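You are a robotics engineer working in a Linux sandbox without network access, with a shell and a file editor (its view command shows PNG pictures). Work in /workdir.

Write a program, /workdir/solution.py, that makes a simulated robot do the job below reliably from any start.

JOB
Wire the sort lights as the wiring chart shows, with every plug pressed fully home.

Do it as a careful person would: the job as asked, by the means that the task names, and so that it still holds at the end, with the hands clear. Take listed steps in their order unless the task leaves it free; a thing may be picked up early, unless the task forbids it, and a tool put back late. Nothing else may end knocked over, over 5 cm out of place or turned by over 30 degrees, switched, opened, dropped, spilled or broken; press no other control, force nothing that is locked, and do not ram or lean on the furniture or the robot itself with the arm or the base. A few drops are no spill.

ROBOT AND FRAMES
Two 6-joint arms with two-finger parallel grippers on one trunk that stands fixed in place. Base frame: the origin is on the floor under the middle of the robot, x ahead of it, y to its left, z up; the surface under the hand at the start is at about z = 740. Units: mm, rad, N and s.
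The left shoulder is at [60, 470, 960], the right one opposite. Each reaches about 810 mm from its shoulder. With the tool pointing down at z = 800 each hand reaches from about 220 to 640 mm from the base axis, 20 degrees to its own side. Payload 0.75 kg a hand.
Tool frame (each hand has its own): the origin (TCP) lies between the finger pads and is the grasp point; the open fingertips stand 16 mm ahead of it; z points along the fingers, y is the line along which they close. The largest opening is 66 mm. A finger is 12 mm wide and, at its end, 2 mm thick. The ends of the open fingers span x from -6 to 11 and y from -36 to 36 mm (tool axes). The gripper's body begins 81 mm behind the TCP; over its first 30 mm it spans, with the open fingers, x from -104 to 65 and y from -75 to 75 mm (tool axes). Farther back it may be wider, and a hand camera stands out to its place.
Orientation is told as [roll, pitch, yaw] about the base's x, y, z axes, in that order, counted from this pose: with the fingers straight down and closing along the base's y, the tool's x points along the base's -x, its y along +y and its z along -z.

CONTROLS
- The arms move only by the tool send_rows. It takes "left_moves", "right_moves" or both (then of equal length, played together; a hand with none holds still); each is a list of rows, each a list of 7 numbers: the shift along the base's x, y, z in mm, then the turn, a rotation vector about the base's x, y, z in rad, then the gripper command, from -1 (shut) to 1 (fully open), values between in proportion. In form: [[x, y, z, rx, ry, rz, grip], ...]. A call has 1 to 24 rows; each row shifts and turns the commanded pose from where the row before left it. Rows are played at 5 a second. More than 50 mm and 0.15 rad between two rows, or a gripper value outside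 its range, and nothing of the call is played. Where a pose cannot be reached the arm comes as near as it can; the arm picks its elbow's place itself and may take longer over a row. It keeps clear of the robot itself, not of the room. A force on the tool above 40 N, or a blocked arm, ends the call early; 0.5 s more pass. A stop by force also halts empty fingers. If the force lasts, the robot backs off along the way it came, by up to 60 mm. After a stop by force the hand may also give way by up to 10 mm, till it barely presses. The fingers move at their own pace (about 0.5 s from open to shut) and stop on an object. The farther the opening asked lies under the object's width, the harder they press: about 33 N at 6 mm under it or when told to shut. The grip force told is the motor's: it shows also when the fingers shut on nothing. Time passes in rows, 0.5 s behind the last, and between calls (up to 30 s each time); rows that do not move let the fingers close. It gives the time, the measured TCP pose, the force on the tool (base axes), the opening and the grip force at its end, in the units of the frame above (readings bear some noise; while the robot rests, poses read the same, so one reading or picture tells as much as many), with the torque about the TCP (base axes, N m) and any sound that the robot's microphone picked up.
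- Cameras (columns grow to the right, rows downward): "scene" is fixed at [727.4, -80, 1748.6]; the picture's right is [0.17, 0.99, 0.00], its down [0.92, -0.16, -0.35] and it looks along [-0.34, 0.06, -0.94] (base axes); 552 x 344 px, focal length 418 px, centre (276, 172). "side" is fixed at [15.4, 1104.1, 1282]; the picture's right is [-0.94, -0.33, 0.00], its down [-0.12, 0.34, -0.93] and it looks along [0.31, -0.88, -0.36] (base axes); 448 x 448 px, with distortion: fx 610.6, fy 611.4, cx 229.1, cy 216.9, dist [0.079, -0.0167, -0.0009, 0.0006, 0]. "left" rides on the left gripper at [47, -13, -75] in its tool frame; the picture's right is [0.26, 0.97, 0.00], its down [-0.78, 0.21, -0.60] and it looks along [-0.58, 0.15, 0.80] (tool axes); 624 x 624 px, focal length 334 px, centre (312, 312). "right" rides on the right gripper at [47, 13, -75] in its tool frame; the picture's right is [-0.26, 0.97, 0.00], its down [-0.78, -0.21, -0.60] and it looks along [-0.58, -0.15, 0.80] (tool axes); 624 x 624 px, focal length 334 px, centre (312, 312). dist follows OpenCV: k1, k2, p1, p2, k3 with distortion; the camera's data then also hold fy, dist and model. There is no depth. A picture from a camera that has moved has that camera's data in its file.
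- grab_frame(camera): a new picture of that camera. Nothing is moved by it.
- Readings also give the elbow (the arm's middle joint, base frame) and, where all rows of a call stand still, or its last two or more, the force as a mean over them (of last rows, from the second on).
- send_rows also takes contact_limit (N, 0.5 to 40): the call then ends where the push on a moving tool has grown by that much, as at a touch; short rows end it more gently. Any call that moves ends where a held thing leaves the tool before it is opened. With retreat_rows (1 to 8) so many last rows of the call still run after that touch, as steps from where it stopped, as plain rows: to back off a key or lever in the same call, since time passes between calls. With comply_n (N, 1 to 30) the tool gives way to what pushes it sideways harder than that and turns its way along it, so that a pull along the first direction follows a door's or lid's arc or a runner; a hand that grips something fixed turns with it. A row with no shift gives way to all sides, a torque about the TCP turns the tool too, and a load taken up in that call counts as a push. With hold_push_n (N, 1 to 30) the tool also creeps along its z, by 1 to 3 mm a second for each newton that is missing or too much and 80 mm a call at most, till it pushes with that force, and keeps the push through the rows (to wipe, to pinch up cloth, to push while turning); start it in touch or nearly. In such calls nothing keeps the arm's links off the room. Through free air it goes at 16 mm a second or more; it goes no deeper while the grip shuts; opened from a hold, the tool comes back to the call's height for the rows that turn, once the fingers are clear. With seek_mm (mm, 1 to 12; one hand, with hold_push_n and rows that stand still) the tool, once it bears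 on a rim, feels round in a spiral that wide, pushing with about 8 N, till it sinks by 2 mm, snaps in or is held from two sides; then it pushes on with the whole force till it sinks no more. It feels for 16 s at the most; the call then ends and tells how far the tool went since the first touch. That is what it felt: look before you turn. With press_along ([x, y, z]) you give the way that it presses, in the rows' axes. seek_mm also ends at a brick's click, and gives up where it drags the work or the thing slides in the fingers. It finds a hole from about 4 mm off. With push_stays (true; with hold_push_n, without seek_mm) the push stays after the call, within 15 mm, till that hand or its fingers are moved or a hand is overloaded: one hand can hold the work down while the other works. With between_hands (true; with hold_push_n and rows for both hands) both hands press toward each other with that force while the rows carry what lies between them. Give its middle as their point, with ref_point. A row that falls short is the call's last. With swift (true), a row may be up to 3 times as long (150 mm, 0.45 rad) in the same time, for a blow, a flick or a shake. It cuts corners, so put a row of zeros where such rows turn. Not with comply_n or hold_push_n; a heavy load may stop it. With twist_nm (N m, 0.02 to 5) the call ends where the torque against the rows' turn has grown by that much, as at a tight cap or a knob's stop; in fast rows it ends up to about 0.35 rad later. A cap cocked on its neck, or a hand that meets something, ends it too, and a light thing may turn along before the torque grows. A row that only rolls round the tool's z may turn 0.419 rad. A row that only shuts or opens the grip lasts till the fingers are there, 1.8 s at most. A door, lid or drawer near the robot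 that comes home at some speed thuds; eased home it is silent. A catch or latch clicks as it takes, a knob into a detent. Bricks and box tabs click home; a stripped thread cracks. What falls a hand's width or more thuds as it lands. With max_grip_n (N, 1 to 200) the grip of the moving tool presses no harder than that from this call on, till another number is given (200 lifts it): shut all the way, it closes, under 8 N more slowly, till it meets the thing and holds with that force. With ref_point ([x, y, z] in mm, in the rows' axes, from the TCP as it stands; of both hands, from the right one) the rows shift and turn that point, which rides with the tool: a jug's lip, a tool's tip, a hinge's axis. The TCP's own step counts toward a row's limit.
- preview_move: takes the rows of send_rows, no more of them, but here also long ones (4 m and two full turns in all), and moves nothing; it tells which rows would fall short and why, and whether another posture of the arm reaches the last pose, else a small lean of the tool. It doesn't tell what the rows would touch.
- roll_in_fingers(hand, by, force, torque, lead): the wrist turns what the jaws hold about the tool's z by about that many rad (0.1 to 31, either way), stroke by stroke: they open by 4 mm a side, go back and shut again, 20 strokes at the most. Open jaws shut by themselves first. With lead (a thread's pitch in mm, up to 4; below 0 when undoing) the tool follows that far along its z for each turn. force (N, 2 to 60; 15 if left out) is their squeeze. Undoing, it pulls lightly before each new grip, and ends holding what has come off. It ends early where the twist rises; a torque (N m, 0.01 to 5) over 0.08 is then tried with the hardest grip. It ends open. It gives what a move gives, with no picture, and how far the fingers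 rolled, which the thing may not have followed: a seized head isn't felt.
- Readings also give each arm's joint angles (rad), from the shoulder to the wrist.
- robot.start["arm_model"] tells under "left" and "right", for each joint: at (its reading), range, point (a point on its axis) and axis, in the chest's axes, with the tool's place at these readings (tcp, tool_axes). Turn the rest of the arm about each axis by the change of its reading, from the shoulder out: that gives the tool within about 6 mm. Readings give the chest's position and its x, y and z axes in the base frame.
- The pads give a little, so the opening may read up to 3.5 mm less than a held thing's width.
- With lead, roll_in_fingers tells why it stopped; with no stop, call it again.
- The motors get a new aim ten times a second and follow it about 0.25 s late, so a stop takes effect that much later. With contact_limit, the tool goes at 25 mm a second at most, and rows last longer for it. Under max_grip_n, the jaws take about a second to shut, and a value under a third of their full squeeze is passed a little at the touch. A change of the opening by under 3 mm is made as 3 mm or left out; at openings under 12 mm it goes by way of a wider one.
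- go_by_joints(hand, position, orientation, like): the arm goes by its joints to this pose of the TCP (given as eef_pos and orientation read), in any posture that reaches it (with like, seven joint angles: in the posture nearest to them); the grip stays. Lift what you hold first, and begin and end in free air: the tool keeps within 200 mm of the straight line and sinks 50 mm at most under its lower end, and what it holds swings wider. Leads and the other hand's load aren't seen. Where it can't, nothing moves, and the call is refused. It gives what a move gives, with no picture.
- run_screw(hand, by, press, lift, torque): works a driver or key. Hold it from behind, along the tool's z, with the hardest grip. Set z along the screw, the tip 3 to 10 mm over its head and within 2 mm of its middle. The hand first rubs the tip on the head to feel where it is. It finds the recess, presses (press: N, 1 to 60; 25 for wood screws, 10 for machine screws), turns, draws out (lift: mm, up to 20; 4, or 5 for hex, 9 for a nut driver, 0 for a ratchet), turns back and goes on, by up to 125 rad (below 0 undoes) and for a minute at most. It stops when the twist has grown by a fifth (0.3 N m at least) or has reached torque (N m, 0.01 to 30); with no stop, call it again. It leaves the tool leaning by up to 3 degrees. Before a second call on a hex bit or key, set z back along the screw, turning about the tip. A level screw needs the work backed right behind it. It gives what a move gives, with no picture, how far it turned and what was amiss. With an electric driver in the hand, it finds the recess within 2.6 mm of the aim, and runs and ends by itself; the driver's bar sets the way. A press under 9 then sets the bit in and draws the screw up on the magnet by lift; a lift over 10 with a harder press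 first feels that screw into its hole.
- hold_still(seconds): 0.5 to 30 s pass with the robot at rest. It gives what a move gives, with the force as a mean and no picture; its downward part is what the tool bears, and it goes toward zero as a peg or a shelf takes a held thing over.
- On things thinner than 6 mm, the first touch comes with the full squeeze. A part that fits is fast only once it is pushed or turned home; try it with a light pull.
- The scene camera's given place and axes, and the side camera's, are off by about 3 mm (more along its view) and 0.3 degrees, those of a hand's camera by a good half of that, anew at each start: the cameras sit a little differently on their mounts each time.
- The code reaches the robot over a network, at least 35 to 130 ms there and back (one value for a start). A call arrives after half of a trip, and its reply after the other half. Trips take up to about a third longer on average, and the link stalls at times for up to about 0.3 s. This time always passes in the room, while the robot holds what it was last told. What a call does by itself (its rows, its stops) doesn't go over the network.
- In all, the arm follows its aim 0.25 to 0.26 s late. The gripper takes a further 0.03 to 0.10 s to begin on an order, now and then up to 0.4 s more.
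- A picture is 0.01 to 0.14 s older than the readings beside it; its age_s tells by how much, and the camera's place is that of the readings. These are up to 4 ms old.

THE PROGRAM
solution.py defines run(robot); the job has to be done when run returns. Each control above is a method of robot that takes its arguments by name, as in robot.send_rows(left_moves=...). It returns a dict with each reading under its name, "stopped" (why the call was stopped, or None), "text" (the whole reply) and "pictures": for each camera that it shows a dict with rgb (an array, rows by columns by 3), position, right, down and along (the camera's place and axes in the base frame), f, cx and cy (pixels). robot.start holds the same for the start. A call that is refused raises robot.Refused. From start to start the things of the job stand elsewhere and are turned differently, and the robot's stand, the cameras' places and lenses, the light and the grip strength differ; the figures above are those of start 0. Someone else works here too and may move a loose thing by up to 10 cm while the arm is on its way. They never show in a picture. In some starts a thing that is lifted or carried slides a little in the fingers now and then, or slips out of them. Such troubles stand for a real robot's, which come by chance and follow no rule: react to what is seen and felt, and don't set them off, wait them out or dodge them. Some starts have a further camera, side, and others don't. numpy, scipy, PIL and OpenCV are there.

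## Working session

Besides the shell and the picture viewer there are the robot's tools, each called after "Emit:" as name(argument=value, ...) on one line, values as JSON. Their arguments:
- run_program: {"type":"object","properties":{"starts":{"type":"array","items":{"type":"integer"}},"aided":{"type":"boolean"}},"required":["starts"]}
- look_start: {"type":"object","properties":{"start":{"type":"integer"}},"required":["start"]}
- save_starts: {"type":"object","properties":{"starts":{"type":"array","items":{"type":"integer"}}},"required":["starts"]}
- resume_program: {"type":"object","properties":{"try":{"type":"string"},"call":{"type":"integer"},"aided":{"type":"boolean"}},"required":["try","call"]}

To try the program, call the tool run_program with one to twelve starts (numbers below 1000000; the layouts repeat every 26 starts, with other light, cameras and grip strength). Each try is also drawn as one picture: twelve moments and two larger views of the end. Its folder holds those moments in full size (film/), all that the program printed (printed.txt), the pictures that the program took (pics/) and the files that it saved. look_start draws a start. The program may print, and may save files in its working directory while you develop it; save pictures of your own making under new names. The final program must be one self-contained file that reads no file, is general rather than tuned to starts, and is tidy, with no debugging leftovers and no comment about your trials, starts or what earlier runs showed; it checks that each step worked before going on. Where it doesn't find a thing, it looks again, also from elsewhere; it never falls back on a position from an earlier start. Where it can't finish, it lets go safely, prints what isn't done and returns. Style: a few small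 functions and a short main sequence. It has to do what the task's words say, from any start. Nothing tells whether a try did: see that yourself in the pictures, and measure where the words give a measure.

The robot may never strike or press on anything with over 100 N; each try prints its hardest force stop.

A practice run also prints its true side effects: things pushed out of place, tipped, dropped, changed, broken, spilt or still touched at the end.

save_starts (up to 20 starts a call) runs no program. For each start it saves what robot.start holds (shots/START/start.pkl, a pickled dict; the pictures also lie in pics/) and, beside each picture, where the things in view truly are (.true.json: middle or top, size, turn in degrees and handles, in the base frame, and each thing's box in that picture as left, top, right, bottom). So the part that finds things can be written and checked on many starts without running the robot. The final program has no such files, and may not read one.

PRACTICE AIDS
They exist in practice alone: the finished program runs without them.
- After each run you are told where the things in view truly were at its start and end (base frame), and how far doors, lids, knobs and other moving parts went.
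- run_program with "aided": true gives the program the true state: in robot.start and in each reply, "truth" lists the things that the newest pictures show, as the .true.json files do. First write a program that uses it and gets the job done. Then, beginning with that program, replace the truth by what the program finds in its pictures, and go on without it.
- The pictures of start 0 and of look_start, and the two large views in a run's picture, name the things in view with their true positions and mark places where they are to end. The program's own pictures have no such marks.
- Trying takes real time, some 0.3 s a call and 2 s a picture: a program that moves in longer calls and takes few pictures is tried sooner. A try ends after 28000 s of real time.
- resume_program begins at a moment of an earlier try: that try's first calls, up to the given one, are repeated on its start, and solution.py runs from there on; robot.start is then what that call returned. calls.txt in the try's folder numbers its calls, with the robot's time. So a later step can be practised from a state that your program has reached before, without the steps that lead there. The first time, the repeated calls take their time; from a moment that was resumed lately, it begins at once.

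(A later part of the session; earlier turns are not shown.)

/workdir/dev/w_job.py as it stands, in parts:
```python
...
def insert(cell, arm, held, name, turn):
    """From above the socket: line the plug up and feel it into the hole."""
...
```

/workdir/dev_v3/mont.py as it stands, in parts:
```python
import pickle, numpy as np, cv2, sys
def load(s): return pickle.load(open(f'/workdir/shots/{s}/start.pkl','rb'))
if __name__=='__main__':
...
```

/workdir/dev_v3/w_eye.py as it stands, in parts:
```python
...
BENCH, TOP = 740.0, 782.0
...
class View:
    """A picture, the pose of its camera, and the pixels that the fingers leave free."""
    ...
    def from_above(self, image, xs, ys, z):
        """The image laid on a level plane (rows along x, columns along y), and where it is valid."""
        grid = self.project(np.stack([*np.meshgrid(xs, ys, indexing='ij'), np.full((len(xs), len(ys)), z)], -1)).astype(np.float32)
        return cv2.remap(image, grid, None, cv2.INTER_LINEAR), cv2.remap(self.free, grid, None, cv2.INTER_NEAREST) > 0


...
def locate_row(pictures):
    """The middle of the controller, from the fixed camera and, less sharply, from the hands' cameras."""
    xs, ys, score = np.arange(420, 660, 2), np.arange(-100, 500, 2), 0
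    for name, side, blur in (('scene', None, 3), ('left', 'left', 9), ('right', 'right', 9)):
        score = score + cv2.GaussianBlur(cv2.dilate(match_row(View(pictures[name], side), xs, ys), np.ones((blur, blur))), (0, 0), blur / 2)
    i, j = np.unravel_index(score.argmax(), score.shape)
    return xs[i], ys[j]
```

Emit:
run_program(starts=[10,11,12,14,15,16])

```text
start 10: the program ran to its end; ended at 854 s after 732 calls; force stops 0; side effects: none; picture: runs/026_start10/film.png
truly, at the start (base frame, mm): power lead middle [272.0, 395.0, 743.0]; power plug middle [377.0, 407.0, 746.0], turned -98.0 degrees; power plug middle [370.0, 355.0, 746.0], turned -98.0 degrees; scanner lead middle [285.0, 113.0, 743.0]; scanner plug middle [388.0, 135.0, 746.0], turned -92.0 degrees; scanner plug middle [387.0, 83.0, 746.0], turned -92.0 degrees; link lead middle [288.0, 488.0, 743.0]; link plug middle [381.0, 542.0, 747.0], turned -74.0 degrees; link plug middle [395.0, 492.0, 747.0], turned -74.0 degrees; link lead middle [275.0, 272.0, 743.0]; link plug middle [382.0, 263.0, 747.0], turned -109.0 degrees; link plug middle [366.0, 214.0, 747.0], turned -109.0 degrees; link lead middle [278.0, -4.0, 743.0]; link plug middle [381.0, 28.0, 747.0], turned -86.0 degrees; link plug middle [384.0, -24.0, 747.0], turned -86.0 degrees; link lead middle [316.0, -141.0, 743.0]
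truly, at the end (base frame, mm): power lead middle [538.0, 433.0, 876.0]; power plug middle [505.0, 342.0, 796.0], turned 90.0 degrees; power plug middle [504.0, 519.0, 797.0], turned 86.0 degrees; scanner lead middle [538.0, 362.0, 847.0]; scanner plug middle [505.0, 293.0, 797.0], turned 89.0 degrees; scanner plug middle [505.0, 430.0, 797.0], turned -90.0 degrees; link lead middle [546.0, 191.0, 870.0]; link plug middle [505.0, 242.0, 794.0], turned 90.0 degrees; link plug middle [505.0, 173.0, 794.0], turned 90.0 degrees; link lead middle [546.0, 115.0, 880.0]; link plug middle [505.0, 74.0, 794.0], turned 91.0 degrees; link plug middle [505.0, 128.0, 794.0], turned 90.0 degrees; link lead middle [548.0, 19.0, 879.0]; link plug middle [505.0, -24.0, 794.0], turned 91.0 degrees; link plug middle [505.0, 31.0, 794.0], turned 91.0 degrees; link lead middle [483.0, -59.0, 795.0]
C OUT - D IN: this hand cannot bring the plug to its socket as it holds it
All leads are wired, and their plugs pressed home.

start 11: the program ran to its end; ended at 1047 s after 875 calls; force stops 0; side effects: none; picture: runs/026_start11/film.png
truly, at the start (base frame, mm): power lead middle [270.0, 388.0, 743.0]; power plug middle [372.0, 415.0, 746.0], turned -90.0 degrees; power plug middle [372.0, 363.0, 746.0], turned -90.0 degrees; scanner lead middle [299.0, 142.0, 745.0]; scanner plug middle [405.0, 136.0, 746.0], turned -107.0 degrees; scanner plug middle [388.0, 86.0, 746.0], turned -106.0 degrees; link lead middle [263.0, 481.0, 743.0]; link plug middle [368.0, 504.0, 747.0], turned -91.0 degrees; link plug middle [367.0, 452.0, 747.0], turned -91.0 degrees; link lead middle [293.0, 191.0, 743.0]; link plug middle [374.0, 261.0, 747.0], turned -63.0 degrees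; link plug middle [398.0, 215.0, 747.0], turned -63.0 degrees; link lead middle [265.0, 57.0, 743.0]; link plug middle [370.0, 36.0, 747.0], turned -115.0 degrees; link plug middle [348.0, -11.0, 747.0], turned -115.0 degrees; link lead middle [286.0, -71.0, 743.0]
truly, at the end (base frame, mm): power lead middle [490.0, 407.0, 809.0]; power plug middle [505.0, 520.0, 796.0], turned 88.0 degrees; power plug middle [505.0, 341.0, 796.0], turned 90.0 degrees; scanner lead middle [545.0, 368.0, 877.0]; scanner plug middle [505.0, 291.0, 797.0], turned 91.0 degrees; scanner plug middle [505.0, 430.0, 797.0], turned 90.0 degrees; link lead middle [553.0, 220.0, 873.0]; link plug middle [505.0, 172.0, 794.0], turned 91.0 degrees; link plug middle [505.0, 242.0, 794.0], turned 90.0 degrees; link lead middle [485.0, 68.0, 799.0]; link plug middle [505.0, 74.0, 794.0], turned 90.0 degrees; link plug middle [504.0, 128.0, 794.0], turned -90.0 degrees; link lead middle [558.0, -2.0, 854.0]; link plug middle [505.0, 30.0, 794.0], turned 89.0 degrees; link plug middle [505.0, -24.0, 794.0], turned 90.0 degrees; link lead middle [558.0, -84.0, 856.0]
All leads are wired, and their plugs pressed home.

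start 12: the program ran to its end; ended at 1404 s after 1261 calls; force stops 0; side effects: none; picture: runs/026_start12/film.png
truly, at the start (base frame, mm): power lead middle [332.0, 242.0, 743.0]; power plug middle [429.0, 283.0, 746.0], turned -82.0 degrees; power plug middle [436.0, 231.0, 746.0], turned -82.0 degrees; scanner lead middle [312.0, 8.0, 745.0]; scanner plug middle [410.0, 45.0, 746.0], turned -83.0 degrees; scanner plug middle [416.0, -7.0, 746.0], turned -84.0 degrees; link lead middle [322.0, 373.0, 743.0]; link plug middle [427.0, 396.0, 747.0], turned -92.0 degrees; link plug middle [425.0, 344.0, 747.0], turned -92.0 degrees; link lead middle [333.0, 117.0, 743.0]; link plug middle [416.0, 185.0, 747.0], turned -65.0 degrees; link plug middle [438.0, 138.0, 747.0], turned -65.0 degrees; link lead middle [320.0, -58.0, 744.0]; link plug middle [426.0, -61.0, 747.0], turned -107.0 degrees; link plug middle [414.0, -112.0, 747.0], turned -105.0 degrees; link lead middle [280.0, -201.0, 743.0]
truly, at the end (base frame, mm): power lead middle [550.0, 310.0, 846.0]; power plug middle [555.0, 242.0, 796.0], turned 89.0 degrees; power plug middle [555.0, 420.0, 796.0], turned 90.0 degrees; scanner lead middle [546.0, 237.0, 811.0]; scanner plug middle [555.0, 192.0, 797.0], turned 89.0 degrees; scanner plug middle [555.0, 330.0, 797.0], turned -92.0 degrees; link lead middle [534.0, 80.0, 795.0]; link plug middle [555.0, 72.0, 794.0], turned 90.0 degrees; link plug middle [555.0, 142.0, 794.0], turned -90.0 degrees; link lead middle [596.0, -16.0, 879.0]; link plug middle [555.0, -26.0, 794.0], turned 90.0 degrees; link plug middle [555.0, 28.0, 794.0], turned 90.0 degrees; link lead middle [547.0, -47.0, 817.0]; link plug middle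 [555.0, -124.0, 794.0], turned -90.0 degrees; link plug middle [555.0, -71.0, 794.0], turned 91.0 degrees; link lead middle [542.0, -200.0, 844.0]
D OUT - BUZZER IN: the other end of the lead in D OUT is not found
D OUT - BUZZER IN: the plug in D OUT does not come out
CONTROLLER OUT - A IN: this hand cannot bring the plug to its socket as it holds it
SCANNER DATA - CONTROLLER DATA: this hand cannot bring the plug to its socket as it holds it
SCANNER DATA - CONTROLLER DATA: this hand cannot bring the plug to its socket as it holds it
SCANNER DATA - CONTROLLER DATA: the other end of the lead in CONTROLLER DATA is not found
SCANNER DATA - CONTROLLER DATA: the other end of the lead in CONTROLLER DATA is not found
SCANNER DATA - CONTROLLER DATA: the other end of the lead in CONTROLLER DATA is not found
All leads are wired, and their plugs pressed home.

start 14: the program ran to its end; ended at 1202 s after 1051 calls; force stops 1, the hardest at 40 N; side effects: none; picture: runs/026_start14/film.png
truly, at the start (base frame, mm): power lead middle [262.0, 127.0, 743.0]; power plug middle [361.0, 163.0, 746.0], turned -84.0 degrees; power plug middle [367.0, 111.0, 746.0], turned -84.0 degrees; scanner lead middle [286.0, 6.0, 745.0]; scanner plug middle [386.0, -30.0, 747.0], turned -122.0 degrees; scanner plug middle [355.0, -72.0, 746.0], turned -123.0 degrees; link lead middle [304.0, 284.0, 743.0]; link plug middle [404.0, 325.0, 747.0], turned -82.0 degrees; link plug middle [412.0, 273.0, 747.0], turned -82.0 degrees; link lead middle [296.0, 31.0, 745.0]; link plug middle [392.0, 72.0, 747.0], turned -84.0 degrees; link plug middle [407.0, 20.0, 747.0], turned -86.0 degrees; link lead middle [263.0, -163.0, 743.0]; link plug middle [370.0, -169.0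, 747.0], turned -107.0 degrees; link plug middle [355.0, -219.0, 747.0], turned -107.0 degrees; link lead middle [309.0, -310.0, 743.0]
truly, at the end (base frame, mm): power lead middle [498.0, 209.0, 843.0]; power plug middle [505.0, 143.0, 796.0], turned 88.0 degrees; power plug middle [505.0, 320.0, 796.0], turned 89.0 degrees; scanner lead middle [492.0, 139.0, 807.0]; scanner plug middle [505.0, 93.0, 797.0], turned 90.0 degrees; scanner plug middle [505.0, 230.0, 797.0], turned -91.0 degrees; link lead middle [502.0, 7.0, 798.0]; link plug middle [505.0, -28.0, 794.0], turned -90.0 degrees; link plug middle [505.0, 42.0, 794.0], turned 90.0 degrees; link lead middle [479.0, -86.0, 797.0]; link plug middle [505.0, -126.0, 794.0], turned -90.0 degrees; link plug middle [505.0, -72.0, 794.0], turned 89.0 degrees; link lead middle [556.0, -180.0, 807.0]; link plug middle [505.0, -170.0, 794.0], turned 90.0 degrees; link plug middle [505.0, -224.0, 794.0], turned 90.0 degrees; link lead middle [539.0, -247.0, 840.0]
A OUT - B IN: this hand cannot bring the plug to its socket as it holds it
A OUT - B IN: this hand cannot bring the plug to its socket as it holds it
A OUT - B IN: this hand cannot bring the plug to its socket as it holds it
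A OUT - B IN: this hand cannot bring the plug to its socket as it holds it
A OUT - B IN: stopped in row 5 (right hand): the force on the tool passed its limit at 40 N (the readings are from after the stop); the commanded pose is now the measured one
A OUT - B IN: this hand cannot bring the plug to its socket as it holds it
CONTROLLER OUT - A IN: this hand cannot bring the plug to its socket as it holds it
CONTROLLER OUT - A IN: this hand cannot bring the plug to its socket as it holds it
All leads are wired, and their plugs pressed home.

start 15: the program ran to its end; ended at 1219 s after 973 calls; force stops 0; side effects: none; picture: runs/026_start15/film.png
truly, at the start (base frame, mm): power lead middle [367.0, 192.0, 743.0]; power plug middle [463.0, 237.0, 746.0], turned -79.0 degrees; power plug middle [472.0, 185.0, 746.0], turned -79.0 degrees; scanner lead middle [345.0, -36.0, 743.0]; scanner plug middle [429.0, 23.0, 746.0], turned -64.0 degrees; scanner plug middle [451.0, -24.0, 746.0], turned -64.0 degrees; link lead middle [324.0, 331.0, 743.0]; link plug middle [417.0, 385.0, 747.0], turned -74.0 degrees; link plug middle [431.0, 335.0, 747.0], turned -74.0 degrees; link lead middle [354.0, 119.0, 743.0]; link plug middle [457.0, 148.0, 747.0], turned -89.0 degrees; link plug middle [459.0, 96.0, 747.0], turned -89.0 degrees; link lead middle [281.0, -110.0, 743.0]; link plug middle [380.0, -69.0, 747.0], turned -82.0 degrees; link plug middle [388.0, -121.0, 747.0], turned -82.0 degrees; link lead middle [267.0, -293.0, 743.0]
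truly, at the end (base frame, mm): power lead middle [548.0, 262.0, 841.0]; power plug middle [555.0, 193.0, 796.0], turned 88.0 degrees; power plug middle [555.0, 370.0, 796.0], turned 88.0 degrees; scanner lead middle [535.0, 193.0, 805.0]; scanner plug middle [555.0, 142.0, 797.0], turned 90.0 degrees; scanner plug middle [555.0, 280.0, 797.0], turned -91.0 degrees; link lead middle [535.0, 35.0, 795.0]; link plug middle [555.0, 23.0, 794.0], turned 90.0 degrees; link plug middle [555.0, 92.0, 794.0], turned -90.0 degrees; link lead middle [541.0, -58.0, 804.0]; link plug middle [555.0, -76.0, 794.0], turned 90.0 degrees; link plug middle [555.0, -22.0, 794.0], turned 90.0 degrees; link lead middle [608.0, -132.0, 852.0]; link plug middle [555.0, -174.0, 794.0], turned 90.0 degrees; link plug middle [555.0, -120.0, 794.0], turned 90.0 degrees; link lead middle [523.0, -206.0, 809.0]
C OUT - D IN: this hand cannot bring the plug to its socket as it holds it
C OUT - D IN: this hand cannot bring the plug to its socket as it holds it
C OUT - D IN: this hand cannot bring the plug to its socket as it holds it
C OUT - D IN: this hand cannot bring the plug to its socket as it holds it
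A OUT - B IN: this hand cannot bring the plug to its socket as it holds it
A OUT - B IN: this hand cannot bring the plug to its socket as it holds it
CONTROLLER OUT - A IN: this hand cannot bring the plug to its socket as it holds it
SCANNER DATA - CONTROLLER DATA: this hand cannot bring the plug to its socket as it holds it
All leads are wired, and their plugs pressed home.

start 16: the program ran to its end; ended at 938 s after 833 calls; force stops 0; side effects: none; picture: runs/026_start16/film.png
truly, at the start (base frame, mm): power lead middle [365.0, 364.0, 743.0]; power plug middle [470.0, 350.0, 746.0], turned -112.0 degrees; power plug middle [450.0, 302.0, 746.0], turned -112.0 degrees; scanner lead middle [367.0, 66.0, 743.0]; scanner plug middle [468.0, 100.0, 746.0], turned -84.0 degrees; scanner plug middle [470.0, 49.0, 746.0], turned -88.0 degrees; link lead middle [364.0, 439.0, 743.0]; link plug middle [469.0, 459.0, 747.0], turned -93.0 degrees; link plug middle [467.0, 407.0, 747.0], turned -93.0 degrees; link lead middle [328.0, 239.0, 743.0]; link plug middle [435.0, 230.0, 747.0], turned -109.0 degrees; link plug middle [418.0, 181.0, 747.0], turned -109.0 degrees; link lead middle [317.0, 6.0, 743.0]; link plug middle [423.0, -14.0, 747.0], turned -112.0 degrees; link plug middle [401.0, -61.0, 747.0], turned -116.0 degrees; link lead middle [304.0, -168.0, 743.0]
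truly, at the end (base frame, mm): power lead middle [566.0, 377.0, 820.0]; power plug middle [555.0, 292.0, 796.0], turned 90.0 degrees; power plug middle [555.0, 470.0, 796.0], turned -2.0 degrees; scanner lead middle [586.0, 313.0, 859.0]; scanner plug middle [555.0, 243.0, 797.0], turned 89.0 degrees; scanner plug middle [555.0, 380.0, 797.0], turned -90.0 degrees; link lead middle [551.0, 103.0, 830.0]; link plug middle [555.0, 192.0, 794.0], turned 90.0 degrees; link plug middle [555.0, 122.0, 794.0], turned 90.0 degrees; link lead middle [537.0, 7.0, 805.0]; link plug middle [555.0, 78.0, 794.0], turned 90.0 degrees; link plug middle [555.0, 24.0, 794.0], turned 90.0 degrees; link lead middle [583.0, 3.0, 840.0]; link plug middle [555.0, -74.0, 794.0], turned 90.0 degrees; link plug middle [555.0, -20.0, 794.0], turned 90.0 degrees; link lead middle [597.0, -163.0, 878.0]
A OUT - B IN: this hand cannot bring the plug to its socket as it holds it
All leads are wired, and their plugs pressed home.
```

View /workdir/runs/026_start12/film.png

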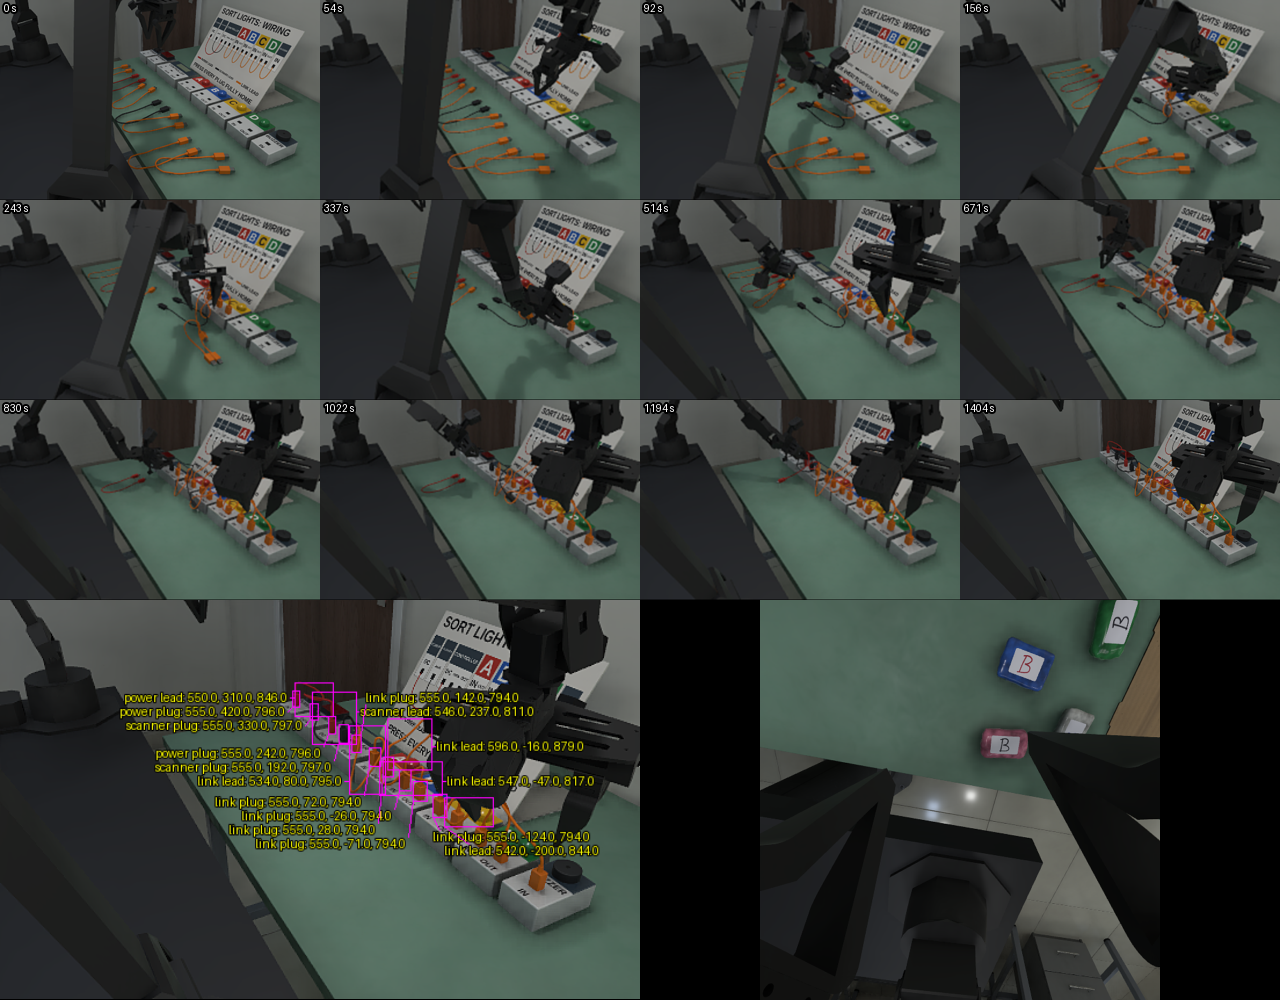

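```bash
cd /workdir && cp -r dev dev_v4 && ls runs/026_start12 runs/026_start12/film && python3 dev/p.py 026
```

```text
runs/026_start12:
calls.txt
check
film
film.png
keep
log.txt
pics
printed.txt
solution.py

runs/026_start12/film:
00_0s.png
01_54s.png
02_92s.png
03_156s.png
04_243s.png
05_337s.png
06_514s.png
07_671s.png
08_830s.png
09_1022s.png
10_1194s.png
11_1404s.png
== 026_start10
c164 D IN r64 k30 0.78 (414,-41,756) (-161,25,-44) op20.4 LAY(309,-92)(180,0,0) !this hand cannot bring the
== 026_start11
== 026_start12
 ref
c251 D OUT/BUZZER IN r56 k45 0.79 (432,-249,746) (-111,-3,-0) op15.9 OK !the other end of the lead  !the plug in D OUT does not
c582 CT OUT l68 k89 0.74 (415,196,752) (138,6,91) op12.7 LAY(363,110)(180,25,147) !this hand cannot bring the
c642 SCANNER DATA/CT DATA l84 k96 0.74 (418,20,745) (100,-0,-1) op16.9 LAY(389,15)(0,-0,0) !this hand cannot bring the
c662 SCANNER DATA/CT DATA l72 k99 0.54 (398,29,747) (69,1,-3) op16.8 LAY(389,43)(0,0,0) !this hand cannot bring the
c683 SCANNER DATA/CT DATA l80 k102 0.76 (382,42,750) (72,-6,-6) op16.9 OK !the other end of the lead  OK !the other end of the lead  OK !the other end of the lead  OK
== 026_start14
c387 B IN r84 k53 0.76 (373,11,749) (-176,6,88) op12.7 LAY(316,-160)(180,25,147) !this hand cannot bring the
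c408 B IN r68 k55 0.75 (359,-239,750) (-149,6,89) op12.7 LAY(316,-130)(180,25,33) !this hand cannot bring the
c428 B IN r56 k57 0.76 (315,-128,749) (-154,4,-5) op12.9 LAY(316,-190)(180,25,147) !this hand cannot bring the
c447 B IN r60 k59 0.77 (334,-234,750) (-160,8,91) op12.7 LAY(316,-160)(180,25,33) !this hand cannot bring the
c467 B IN r56 k61 0.76 (315,-163,751) (-149,-0,55) op19.9 LAY(316,-130)(180,-0,0) !stopped in row 5 (right ha
c485 B IN r64 k63 0.73 (316,-133,751) (-161,6,-14) op13.1 LAY(316,-160)(180,25,147) !this hand cannot bring the
c606 A IN r56 k75 0.48 (306,-76,757) (174,28,-9) op13.1 LAY(316,6)(180,25,33) !this hand cannot bring the
c627 A IN r72 k78 0.84 (306,38,750) (167,-1,91) op12.7 LAY(314,44)(-145,25,33) !this hand cannot bring the
== 026_start15
c182 D IN r68 k35 0.88 (389,-182,749) (-169,1,92) op12.7 LAY(361,-245)(180,25,147) !this hand cannot bring the
c209 D IN r64 k41 0.72 (443,-262,749) (-133,2,90) op13.0 LAY(361,-215)(180,25,33) !this hand cannot bring the
c237 D IN r60 k43 0.78 (382,-207,749) (-163,6,92) op12.7 LAY(361,-245)(180,25,147) !this hand cannot bring the
c256 D IN r72 k49 0.74 (422,-255,749) (-140,2,89) op12.7 LAY(361,-215)(180,25,33) !this hand cannot bring the
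c441 A OUT/B IN l56 k74 0.80 (454,97,749) (2,-1,2) op15.8 LAY(390,71)(25,-0,0) !this hand cannot bring the
c514 B IN l72 k83 0.65 (459,159,750) (120,1,92) op12.9 LAY(361,-140)(180,25,147) !this hand cannot bring the
c645 CT OUT l68 k96 0.80 (401,147,754) (138,-3,114) op12.7 LAY(358,64)(-145,35,155) !this hand cannot bring the
c758 SCANNER DATA l76 k109 0.72 (398,82,749) (172,-2,88) op11.8 LAY(361,272)(180,25,147) !this hand cannot bring the
== 026_start16
 ref
c419 A OUT l84 k57 0.69 (375,-9,750) (156,1,1) op16.0 LAY(421,168)(180,0,0) !this hand cannot bring the
```

```bash
cd /workdir && grep -a -n "CHECK\|PLAN\|CARRY\|SEATED\|TROUBLE\|ANEW\|pull\|^look\|merits\|KEEP.*look" runs/026_start12/log.txt | sed -n '/CHECK 251/,/CHECK 4[0-9][0-9] step/p' | cut -c1-210 | head -90
```

```text
346:CHECK 251 step 297.60
351:KEEP 44 look
352:look [387.2 -280.0 749.0] 0.96 ('l', 459, -254, -120, 1.28) ('l', 432, -247, -110, 1.25)
355:PLAN ['D OUT', 'BUZZER IN'] right 56 [431.4 -248.8 747.4] [-110.4 1.0 -1.5] 0.88 0.25 [0.67 0.95 1.20 -0.28 1.53 -0.45] 2.95
368:CARRY D OUT 0 [339.7 -313.4 740.0] 1.00 
375:CHECK 270 hover 323.90
392:CHECK 283 back 335.40
410:SEATED D OUT 351.80
411:CHECK 301 step 351.80
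414:KEEP 49 look
415:look [443.7 -313.4 747.0] 0.94
416:  merits
419:KEEP 50 look
420:look [454.7 -263.5 740.0] 0.94
421:  merits
424:KEEP 51 look
425:look [444.7 -143.5 740.0] 0.94 ('l', 517, -202, -110, 0.99)
426:  merits (np.float64(2.3), 1)
430:KEEP 52 look
431:look [517.1 -202.0 749.0] 1.00 ('l', 475, -229, -80, 1.18) ('l', 486, -244, 150, 1.14) ('l', 469, -190, 100, 1.03) ('l', 472, -160, 90, 0.98)
434:KEEP 53 look
435:look [444.7 -383.5 740.0] 0.94
436:  merits
439:KEEP 54 look
440:look [344.7 -263.5 740.0] 0.94
441:  merits
444:KEEP 55 look
445:look [484.7 -213.5 740.0] 0.94 ('l', 475, -132, 80, 1.06) ('l', 475, -201, -80, 1.01) ('l', 494, -221, -40, 0.95)
446:  merits (np.float64(1.8), 1) (np.float64(-0.2), 0) (np.float64(-0.8), 0)
450:KEEP 56 look
451:look [474.9 -132.5 749.0] 1.00
454:KEEP 57 look
455:look [484.7 -313.5 740.0] 0.94
456:  merits
459:KEEP 58 look
460:look [424.7 -73.5 740.0] 0.94 ('s', 485, 32, 100, 1.25) ('s', 418, 9, -80, 1.05)
461:  merits
464:KEEP 59 look
465:look [424.7 -453.5 740.0] 0.96 ('p', 346, -489, 100, 1.06)
466:  merits
469:KEEP 60 look
470:look [443.7 -313.4 747.0] 0.96
471:  merits
472:TROUBLE the other end of the lead in D OUT is not found
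473:CHECK 327 step 383.40
474:ANEW D OUT
487:  pull 6 [-0.49 1.23 -1.87] [2.7, 2.5, -9.7] 15.90
488:  pull 10 [-0.80 1.52 -1.67] [5.4, 3.2, -21.8] 15.90
489:  pull 14 [-0.79 1.61 -1.68] [3.0, 2.3, -22.5] 15.90
490:  pull 18 [-0.70 1.81 -1.58] [1.6, 2.2, -23.8] 15.90
491:  pull 22 [-0.70 1.91 -1.68] [0.8, 1.7, -25.1] 15.90
492:  pull 26 [-0.41 2.23 -0.96] [-2.4, 0.1, -28.3] 15.90
493:  pull 30 [0.57 2.66 0.47] [-2.4, 4.4, -30.1] 15.90
494:TROUBLE the plug in D OUT does not come out
495:CHECK 345 step 403.10
498:KEEP 62 look
499:look [443.7 -313.4 747.0] 0.94
500:  merits
503:KEEP 63 look
504:look [454.6 -263.7 740.0] 0.94
505:  merits
508:KEEP 64 look
509:look [444.6 -143.7 740.0] 0.94 ('l', 513, -135, 170, 1.04)
510:  merits (np.float64(3.0), 1)
512:PLAN ['BUZZER IN'] right 84 [509.4 -134.3 757.4] [171.2 25.7 30.8] 0.60 0.60 [0.72 0.84 1.29 -0.36 0.84 1.10] 18.03
526:CARRY BUZZER IN 0 None 0 Q
531:CHECK 364 hover 427.10
567:CHECK 398 back 455.00
580:CHECK 412 back 467.80
593:CHECK 426 back 482.00
606:SEATED BUZZER IN 494.40
607:CHECK 439 step 494.40
```

```bash
cd /workdir && cat dev/k.py; python3 dev/k.py -c 4 -s 400 026_start12 45-56
```

```text
import os; os.environ.setdefault('OFFLINE','1')
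from w_job import *; import glob,sys,pickle
from plot import sheet
def mk(d): p=Plug(d['kind'],d['place'],d['axes'],d['score']); p.ground=d.get('ground',740.); return p
def ld(f):
    tag,d,kw=pickle.load(open(f,'rb')); v=View.__new__(View); v.__dict__.update(d); v.rgb=cv2.imdecode(d['png'],1).astype(np.float32); v.free=cv2.imdecode(d['freepng'],0); v.masks={}
    return tag,v,{k:(mk(x) if isinstance(x,dict) else [mk(y) for y in x] if isinstance(x,list) else x) for k,x in kw.items()}
def draw(v,kw,size=450,crop=None,label=''):
    im=(255*(v.rgb[:,:,::-1]/255)**.7).astype(np.uint8); x0,y0,w=crop or (0,0,624); k=size/w
    im=cv2.warpAffine(im,np.array([[k,0,-x0*k],[0,k,-y0*k]]),(size,size),flags=cv2.INTER_CUBIC) if k>1 else cv2.resize(im[y0:y0+w,x0:x0+w],(size,size),interpolation=cv2.INTER_AREA)
    T=lambda u:tuple(int(round(a)) for a in (u-[x0,y0])*k)
    for p in kw.get('plugs',[]):
        a,b=v.project(np.array([p.middle(),p.tip()])); cv2.arrowedLine(im,T(a),T(b),(255,255,0),1,tipLength=.3); cv2.putText(im,'%s%.0f'%(p.kind[0],p.score*100),T(b+[3,12]),0,.45,(0,255,255),1)
    for p in kw.get('plugs',[]):
        for u in trace_cord(v,p): cv2.circle(im,T(u),1,(255,0,0),-1)
    for key,c in (('before',(255,0,255)),('plug',(0,255,0))):
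        if key in kw:
            p=kw[key]; P,n,r,m=outline(v,p); P=p.at(P)
            for u in v.project(P)+n*(r*v.f/np.linalg.norm(P-v.place,axis=1))[:,None]: cv2.circle(im,T(u),1,c,-1)
    cv2.putText(im,label,(3,15),0,.5,(0,255,255),1); return im
def files(run,sel):
    fs=sorted(glob.glob(f'/workdir/runs/{run}*/keep/*.pkl')); out=[]
    for a in sel:
        num=lambda f:int(os.path.basename(f)[:3])
        if a[0].isalpha(): out+=[f for f in fs if a in os.path.basename(f)]
        else: lo,hi=map(int,(a.split('-')*2)[:2]); out+=[f for f in fs if lo<=num(f)<=hi]
    return out
if __name__=='__main__':
    a=sys.argv[1:]; cols,size,crop=4,450,None
    while a[0].startswith('-'):
        k=a.pop(0); v=a.pop(0)
        if k=='-c': cols=int(v)
        if k=='-s': size=int(v)
        if k=='-r': crop=list(map(int,v.split(',')))
    ims=[]
    for f in files(a[0],a[1:]):
        tag,v,kw=ld(f); ims.append(draw(v,kw,size,crop,f.split('/')[-3][:3]+'/'+os.path.basename(f)[:-4]))
    sheet(ims,cols)
```

View /workdir/dev/a.png

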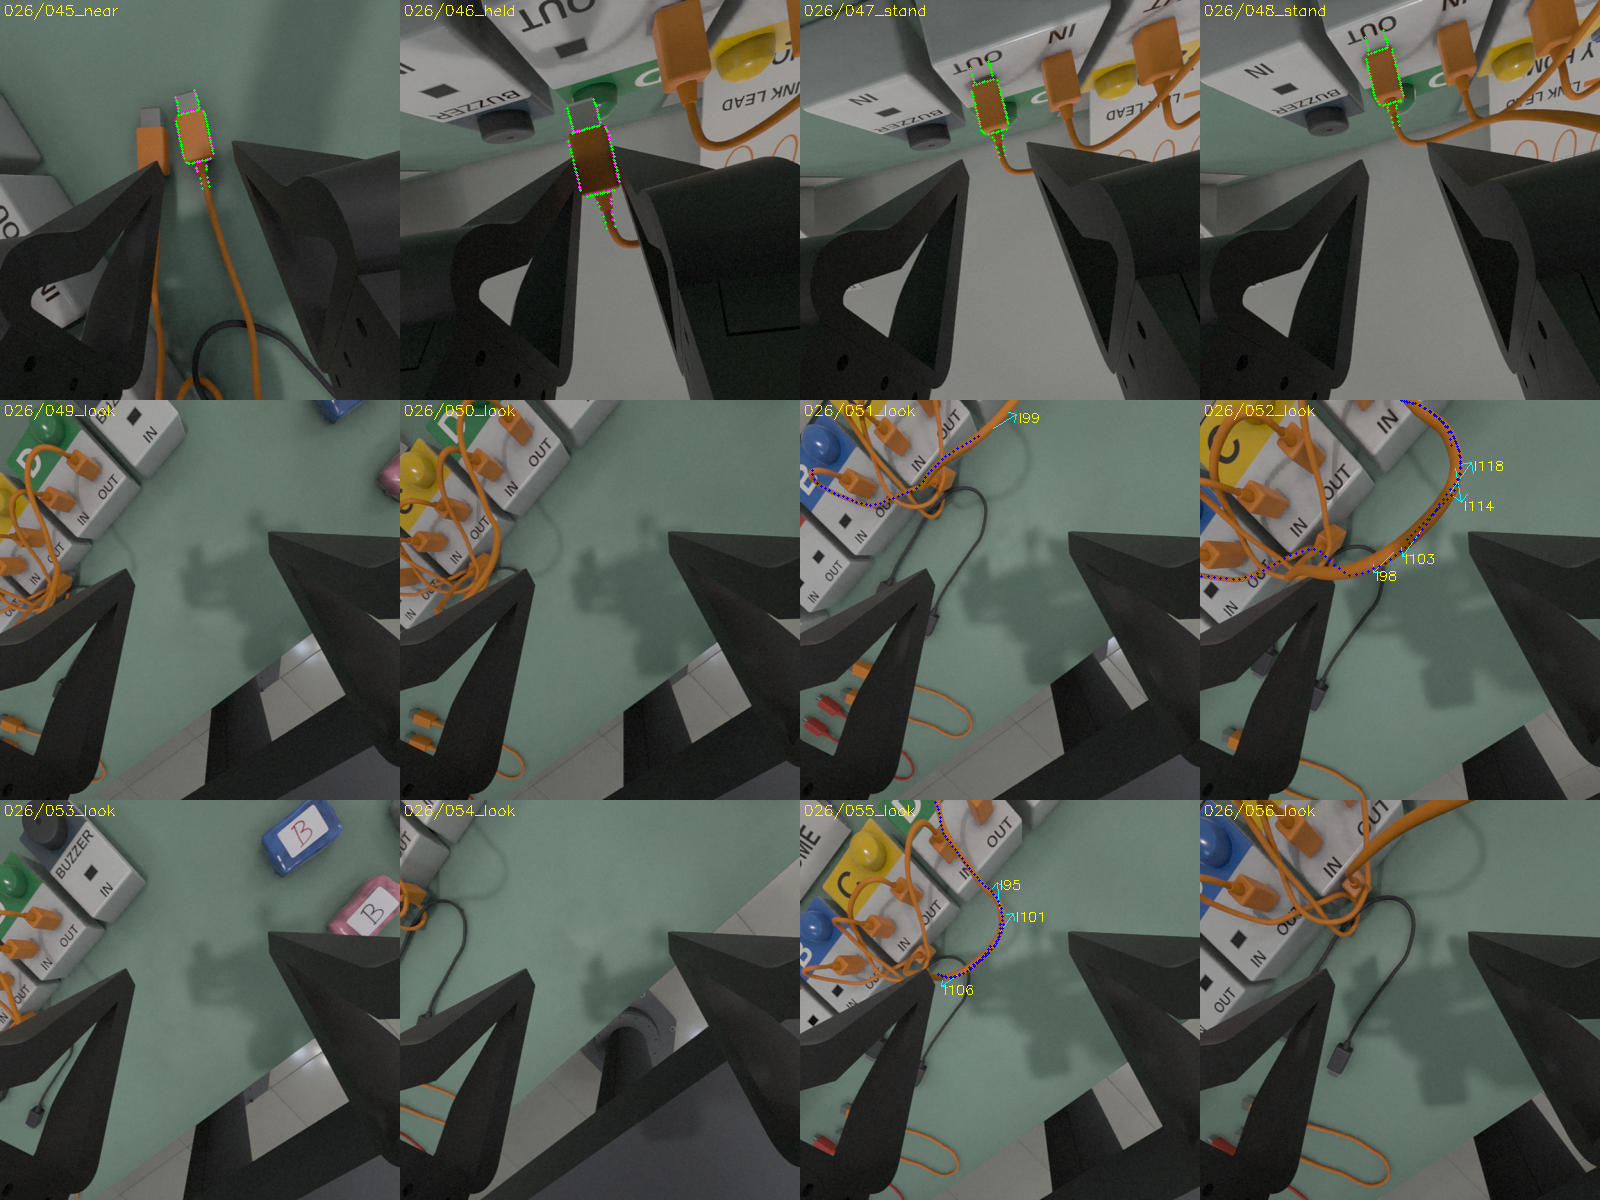

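```bash
cd /workdir && grep -a -n "CHECK\|PLAN\|CARRY\|SEATED\|TROUBLE\|ANEW\|pull\|KEEP.*\(near\|held\)\|^near\|^held" runs/026_start12/log.txt | sed -n '/CHECK 683/,$p' | cut -c1-170 | head -90
```

```text
938:CHECK 683 step 786.30
949:PLAN ['SCANNER DATA', 'CONTROLLER DATA'] left 80 [381.6 42.3 748.7] [71.6 -8.3 0.3] 0.85 0.00 [1.02 1.10 0.80 -0.21 1.45 -0.84] 8.02
954:KEEP 102 near
955:near 0.76 [382.4 42.3 749.5] [71.7 -5.9 -6.2] was [381.6 42.3 748.7] [71.6 -8.3 0.3]
962:CARRY CONTROLLER DATA 0 [338.9 125.2 740.0] 0 
972:CHECK 705 hover 814.20
974:KEEP 103 held
975:held 0.50 [0.11 -0.30 -2.18] [-0.2 5.5 0.4]
989:CHECK 718 back 825.10
1002:SEATED CONTROLLER DATA 839.40
1003:CHECK 732 step 839.40
1054:TROUBLE the other end of the lead in CONTROLLER DATA is not found
1055:CHECK 754 step 864.60
1056:ANEW CONTROLLER DATA
1067:  pull 6 [1.01 -0.84 1.29] [-3.7, 0.5, -8.9] 16.80
1068:  pull 10 [1.02 -0.93 1.40] [1.3, -3.1, -16.3] 16.80
1069:  pull 14 [1.03 -1.13 1.60] [-0.2, 0.7, -18.1] 16.80
1070:  pull 18 [1.04 -1.54 2.01] [-2.3, 0.0, -19.1] 16.80
1071:  pull 22 [1.26 -2.19 3.63] [-2.8, -3.4, -21.7] 16.90
1072:  pull 26 [1.1 -2.3 5.5] [-2.8, -2.7, -23.8] 16.80
1073:  pull 30 [16.3 -12.8 63.4] [-0.3, 0.9, -2.1] 16.80
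1074:CARRY CONTROLLER DATA 0 [338.8 125.4 740.0] 0 
1081:CHECK 775 hover 895.00
1083:KEEP 117 held
1084:held 0.57 [0.01 -0.52 3.39] [-0.61 -0.80 -0.24]
1101:CHECK 791 back 909.80
1115:CHECK 805 back 923.10
1134:SEATED CONTROLLER DATA 940.00
1135:CHECK 824 step 940.00
1188:TROUBLE the other end of the lead in CONTROLLER DATA is not found
1189:CHECK 848 step 963.70
1190:ANEW CONTROLLER DATA
1201:  pull 6 [0.00 -0.41 0.38] [7.6, -5.6, -12.3] 16.80
1202:  pull 10 [-0.09 -0.42 0.58] [8.4, -6.3, -20.2] 16.80
1203:  pull 14 [0.00 -0.53 0.68] [6.2, -6.6, -19.8] 16.80
1204:  pull 18 [0.39 -0.96 1.87] [-1.1, -4.1, -19.5] 16.80
1205:  pull 22 [0.21 -1.41 3.30] [-2.1, -3.6, -19.8] 16.80
1206:  pull 26 [0.14 -1.85 4.73] [-2.9, -3.4, -25.5] 16.80
1207:  pull 30 [15.8 -11.4 64.7] [-0.5, 0.6, -3.1] 16.80
1208:CARRY CONTROLLER DATA 0 [338.9 125.4 740.0] 0 
1215:CHECK 868 hover 990.20
1217:KEEP 132 held
1218:held 0.55 [0.16 -0.17 2.83] [-0.04 -3.47 -0.01]
1238:CHECK 887 back 1006.40
1252:SEATED CONTROLLER DATA 1019.60
1253:CHECK 901 step 1019.60
1306:TROUBLE the other end of the lead in CONTROLLER DATA is not found
1307:CHECK 925 step 1043.60
1308:ANEW CONTROLLER DATA
1319:  pull 6 [-0.47 -0.49 1.22] [5.9, -4.7, -13.8] 16.80
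1320:  pull 10 [-0.48 -0.59 1.30] [6.4, -5.2, -18.0] 16.80
1321:  pull 14 [-0.48 -0.80 1.51] [4.9, -4.7, -20.4] 16.80
1322:  pull 18 [-0.47 -1.23 2.62] [2.3, -2.9, -19.2] 16.80
1323:  pull 22 [-0.73 -1.90 4.57] [-2.1, -1.3, -20.9] 16.80
1324:  pull 26 [0.3 -3.6 9.3] [-4.0, -2.4, -18.4] 16.80
1325:CARRY CONTROLLER DATA 0 [339.0 125.3 740.0] 0 
1332:CHECK 944 hover 1069.00
1334:KEEP 146 held
1335:held 0.54 [0.17 -0.33 2.20] [-0.05 -2.26 0.38]
1350:CHECK 958 back 1081.00
1364:SEATED CONTROLLER DATA 1094.20
1365:CHECK 972 step 1094.20
1394:PLAN ['SCANNER DATA'] left 56 [344.2 158.9 747.6] [-166.3 -1.9 8.5] 0.83 0.00 [0.60 0.86 1.41 0.49 1.33 0.59] 0.00
1399:KEEP 154 near
1400:near 0.77 [343.3 159.8 746.1] [-166.5 -4.5 1.3] was [344.2 158.9 747.6] [-166.3 -1.9 8.5]
1407:CARRY SCANNER DATA 0 None 0 
1412:CHECK 997 hover 1120.90
1414:KEEP 155 held
1415:held 0.49 [-0.87 -1.91 2.93] [-0.71 1.68 -1.91]
1431:CHECK 1012 back 1133.70
1446:SEATED SCANNER DATA 1148.50
1447:CHECK 1027 step 1148.50
1454:PLAN ['POWER DC', 'CONTROLLER DC'] left 52 [427.8 285.1 748.3] [11.0 2.9 -1.7] 0.82 0.00 [0.70 0.52 2.20 -1.56 0.47 -0.79] 0.16
1459:KEEP 159 near
1460:near 0.73 [427.3 283.6 747.7] [10.7 -0.6 -3.1] was [427.8 285.1 748.3] [11.0 2.9 -1.7]
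1467:CARRY CONTROLLER DC 0 [339.4 295.7 740.0] -1.00 
1474:CHECK 1044 hover 1175.30
1476:KEEP 160 held
1477:held 0.46 [-0.54 -0.40 -1.00] [0.13 -0.82 -0.65]
1489:CHECK 1056 back 1185.60
1504:SEATED CONTROLLER DC 1199.30
1505:CHECK 1071 step 1199.30
1512:PLAN ['POWER DC'] left 72 [432.0 226.0 750.5] [163.8 15.5 7.7] 0.76 0.00 [0.57 0.67 1.62 0.04 0.88 0.25] 3.14
1517:KEEP 164 near
1518:near 0.75 [432.0 227.3 750.2] [164.4 17.9 4.3] was [432.0 226.0 750.5] [163.8 15.5 7.7]
1525:CARRY POWER DC 0 None 0 
1530:CHECK 1086 hover 1219.80
1532:KEEP 165 held
1533:held 0.51 [1.31 -0.59 2.58] [0.42 -3.01 0.24]
1547:CHECK 1099 back 1231.50
```

```bash
cd /workdir && python3 dev/k.py -c 4 -s 400 026_start12 102-103 106-109 120-123 135-136
```

```text
(no output)
```

View /workdir/dev/a.png

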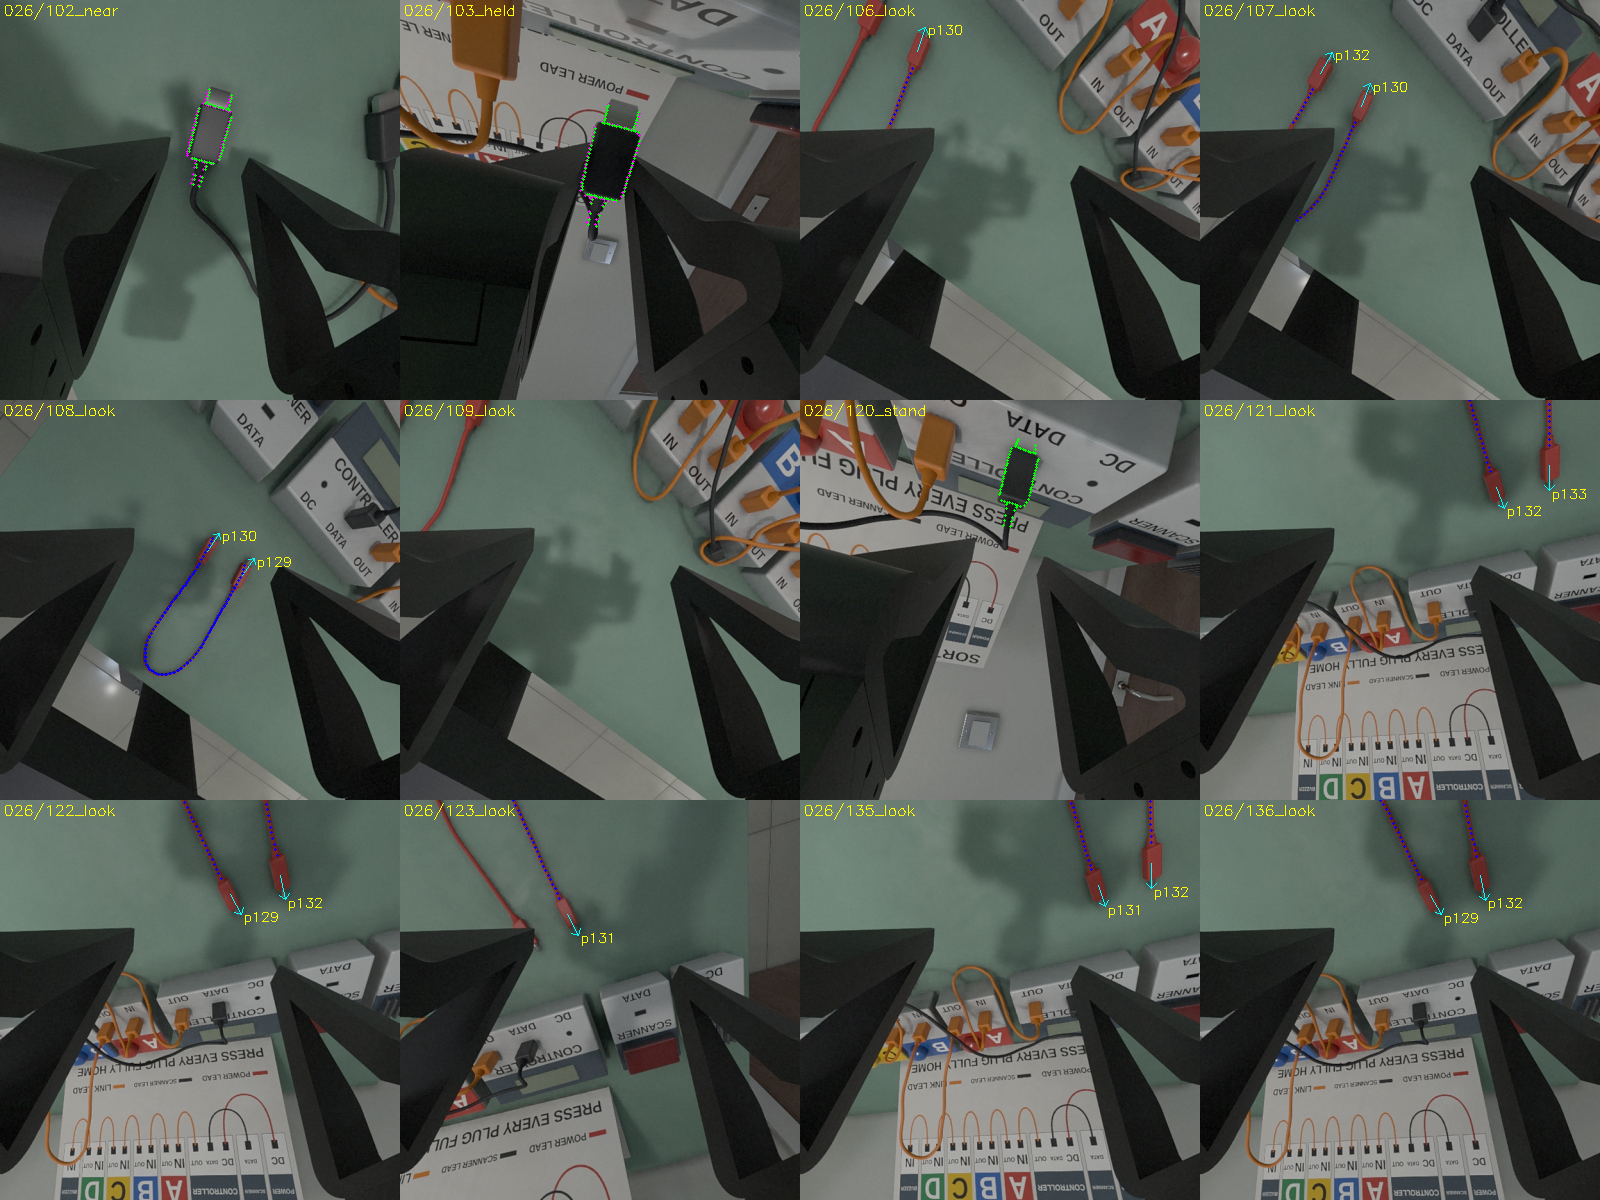

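```bash
cd /workdir && ls shots | wc -l && ls shots | sort -n | tr '\n' ' ' && ls shots/0 shots/0/pics && cat dev/plot.py && cat > dev/t_chart.py <<'E'
import os; os.environ['OFFLINE']='1'
import sys; sys.path.insert(0,'/workdir/dev')
from w_job import *; import pickle,glob
from plot import sheet
ims=[]
for s in sorted(map(int,os.listdir('/workdir/shots'))):
    st=pickle.load(open(f'/workdir/shots/{s}/start.pkl','rb'))
    x,y=locate_row(st['pictures']); v=View(st['pictures']['scene'])
    im,_=v.from_above(v.rgb,np.arange(x-50,x+330,1.5),np.arange(y-600,y+300,1.5),TOP)
    im=np.ascontiguousarray((255*(im[::-1,::-1,::-1]/255)**.7).astype(np.uint8)); cv2.putText(im,str(s),(3,15),0,.5,(0,255,255),1); ims.append(cv2.resize(im,(400,170)))
while len(ims)%4: ims.append(0*ims[0])
cv2.imwrite('/workdir/dev/a.png',np.vstack([np.hstack(ims[i:i+4]) for i in range(0,len(ims),4)]))
E
python3 dev/t_chart.py
```

```text
26
0 1 2 3 4 5 6 7 8 9 10 11 12 13 14 15 16 17 18 19 20 21 22 23 24 25 shots/0:
pics
start.pkl

shots/0/pics:
000_left.json
000_left.png
000_left.true.json
000_right.json
000_right.png
000_right.true.json
000_scene.json
000_scene.png
000_scene.true.json
000_side.json
000_side.png
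000_side.true.json
import numpy as np, cv2
def plot(series,w=520,h=380,title='',dots=True):
    im=np.full((h,w,3),255,np.uint8); X=np.concatenate([s[0] for s in series]); Y=np.concatenate([s[1] for s in series])
    x0,x1,y0,y1=X.min(),X.max()+1e-9,Y.min(),Y.max()+1e-9
    f=lambda x,y:(int(45+(x-x0)/(x1-x0)*(w-60)),int(h-25-(y-y0)/(y1-y0)*(h-50)))
    for v in np.linspace(y0,y1,6): cv2.line(im,f(x0,v),f(x1,v),(220,220,220)); cv2.putText(im,'%.3g'%v,(0,f(x0,v)[1]),0,.4,(0,0,0))
    for v in np.linspace(x0,x1,6): cv2.line(im,f(v,y0),f(v,y1),(220,220,220)); cv2.putText(im,'%.3g'%v,(f(v,y0)[0]-15,h-5),0,.4,(0,0,0))
    for (x,y),c in zip(series,[(200,0,0),(0,0,220),(0,150,0),(150,0,150),(0,150,150),(90,90,90)]*3):
        p=[f(a,b) for a,b in zip(x,y)]
        for a,b in zip(p,p[1:]): cv2.line(im,a,b,c,1,16)
        if dots:
            for a in p: cv2.circle(im,a,2,c,-1)
    cv2.putText(im,title,(50,15),0,.5,(0,0,0)); return im
def sheet(ims,cols=3,out='/workdir/dev/a.png'):
    ims=list(ims)
    while len(ims)%cols: ims.append(ims[0]*0)
    cv2.imwrite(out,np.vstack([np.hstack(ims[i:i+cols]) for i in range(0,len(ims),cols)]))
```

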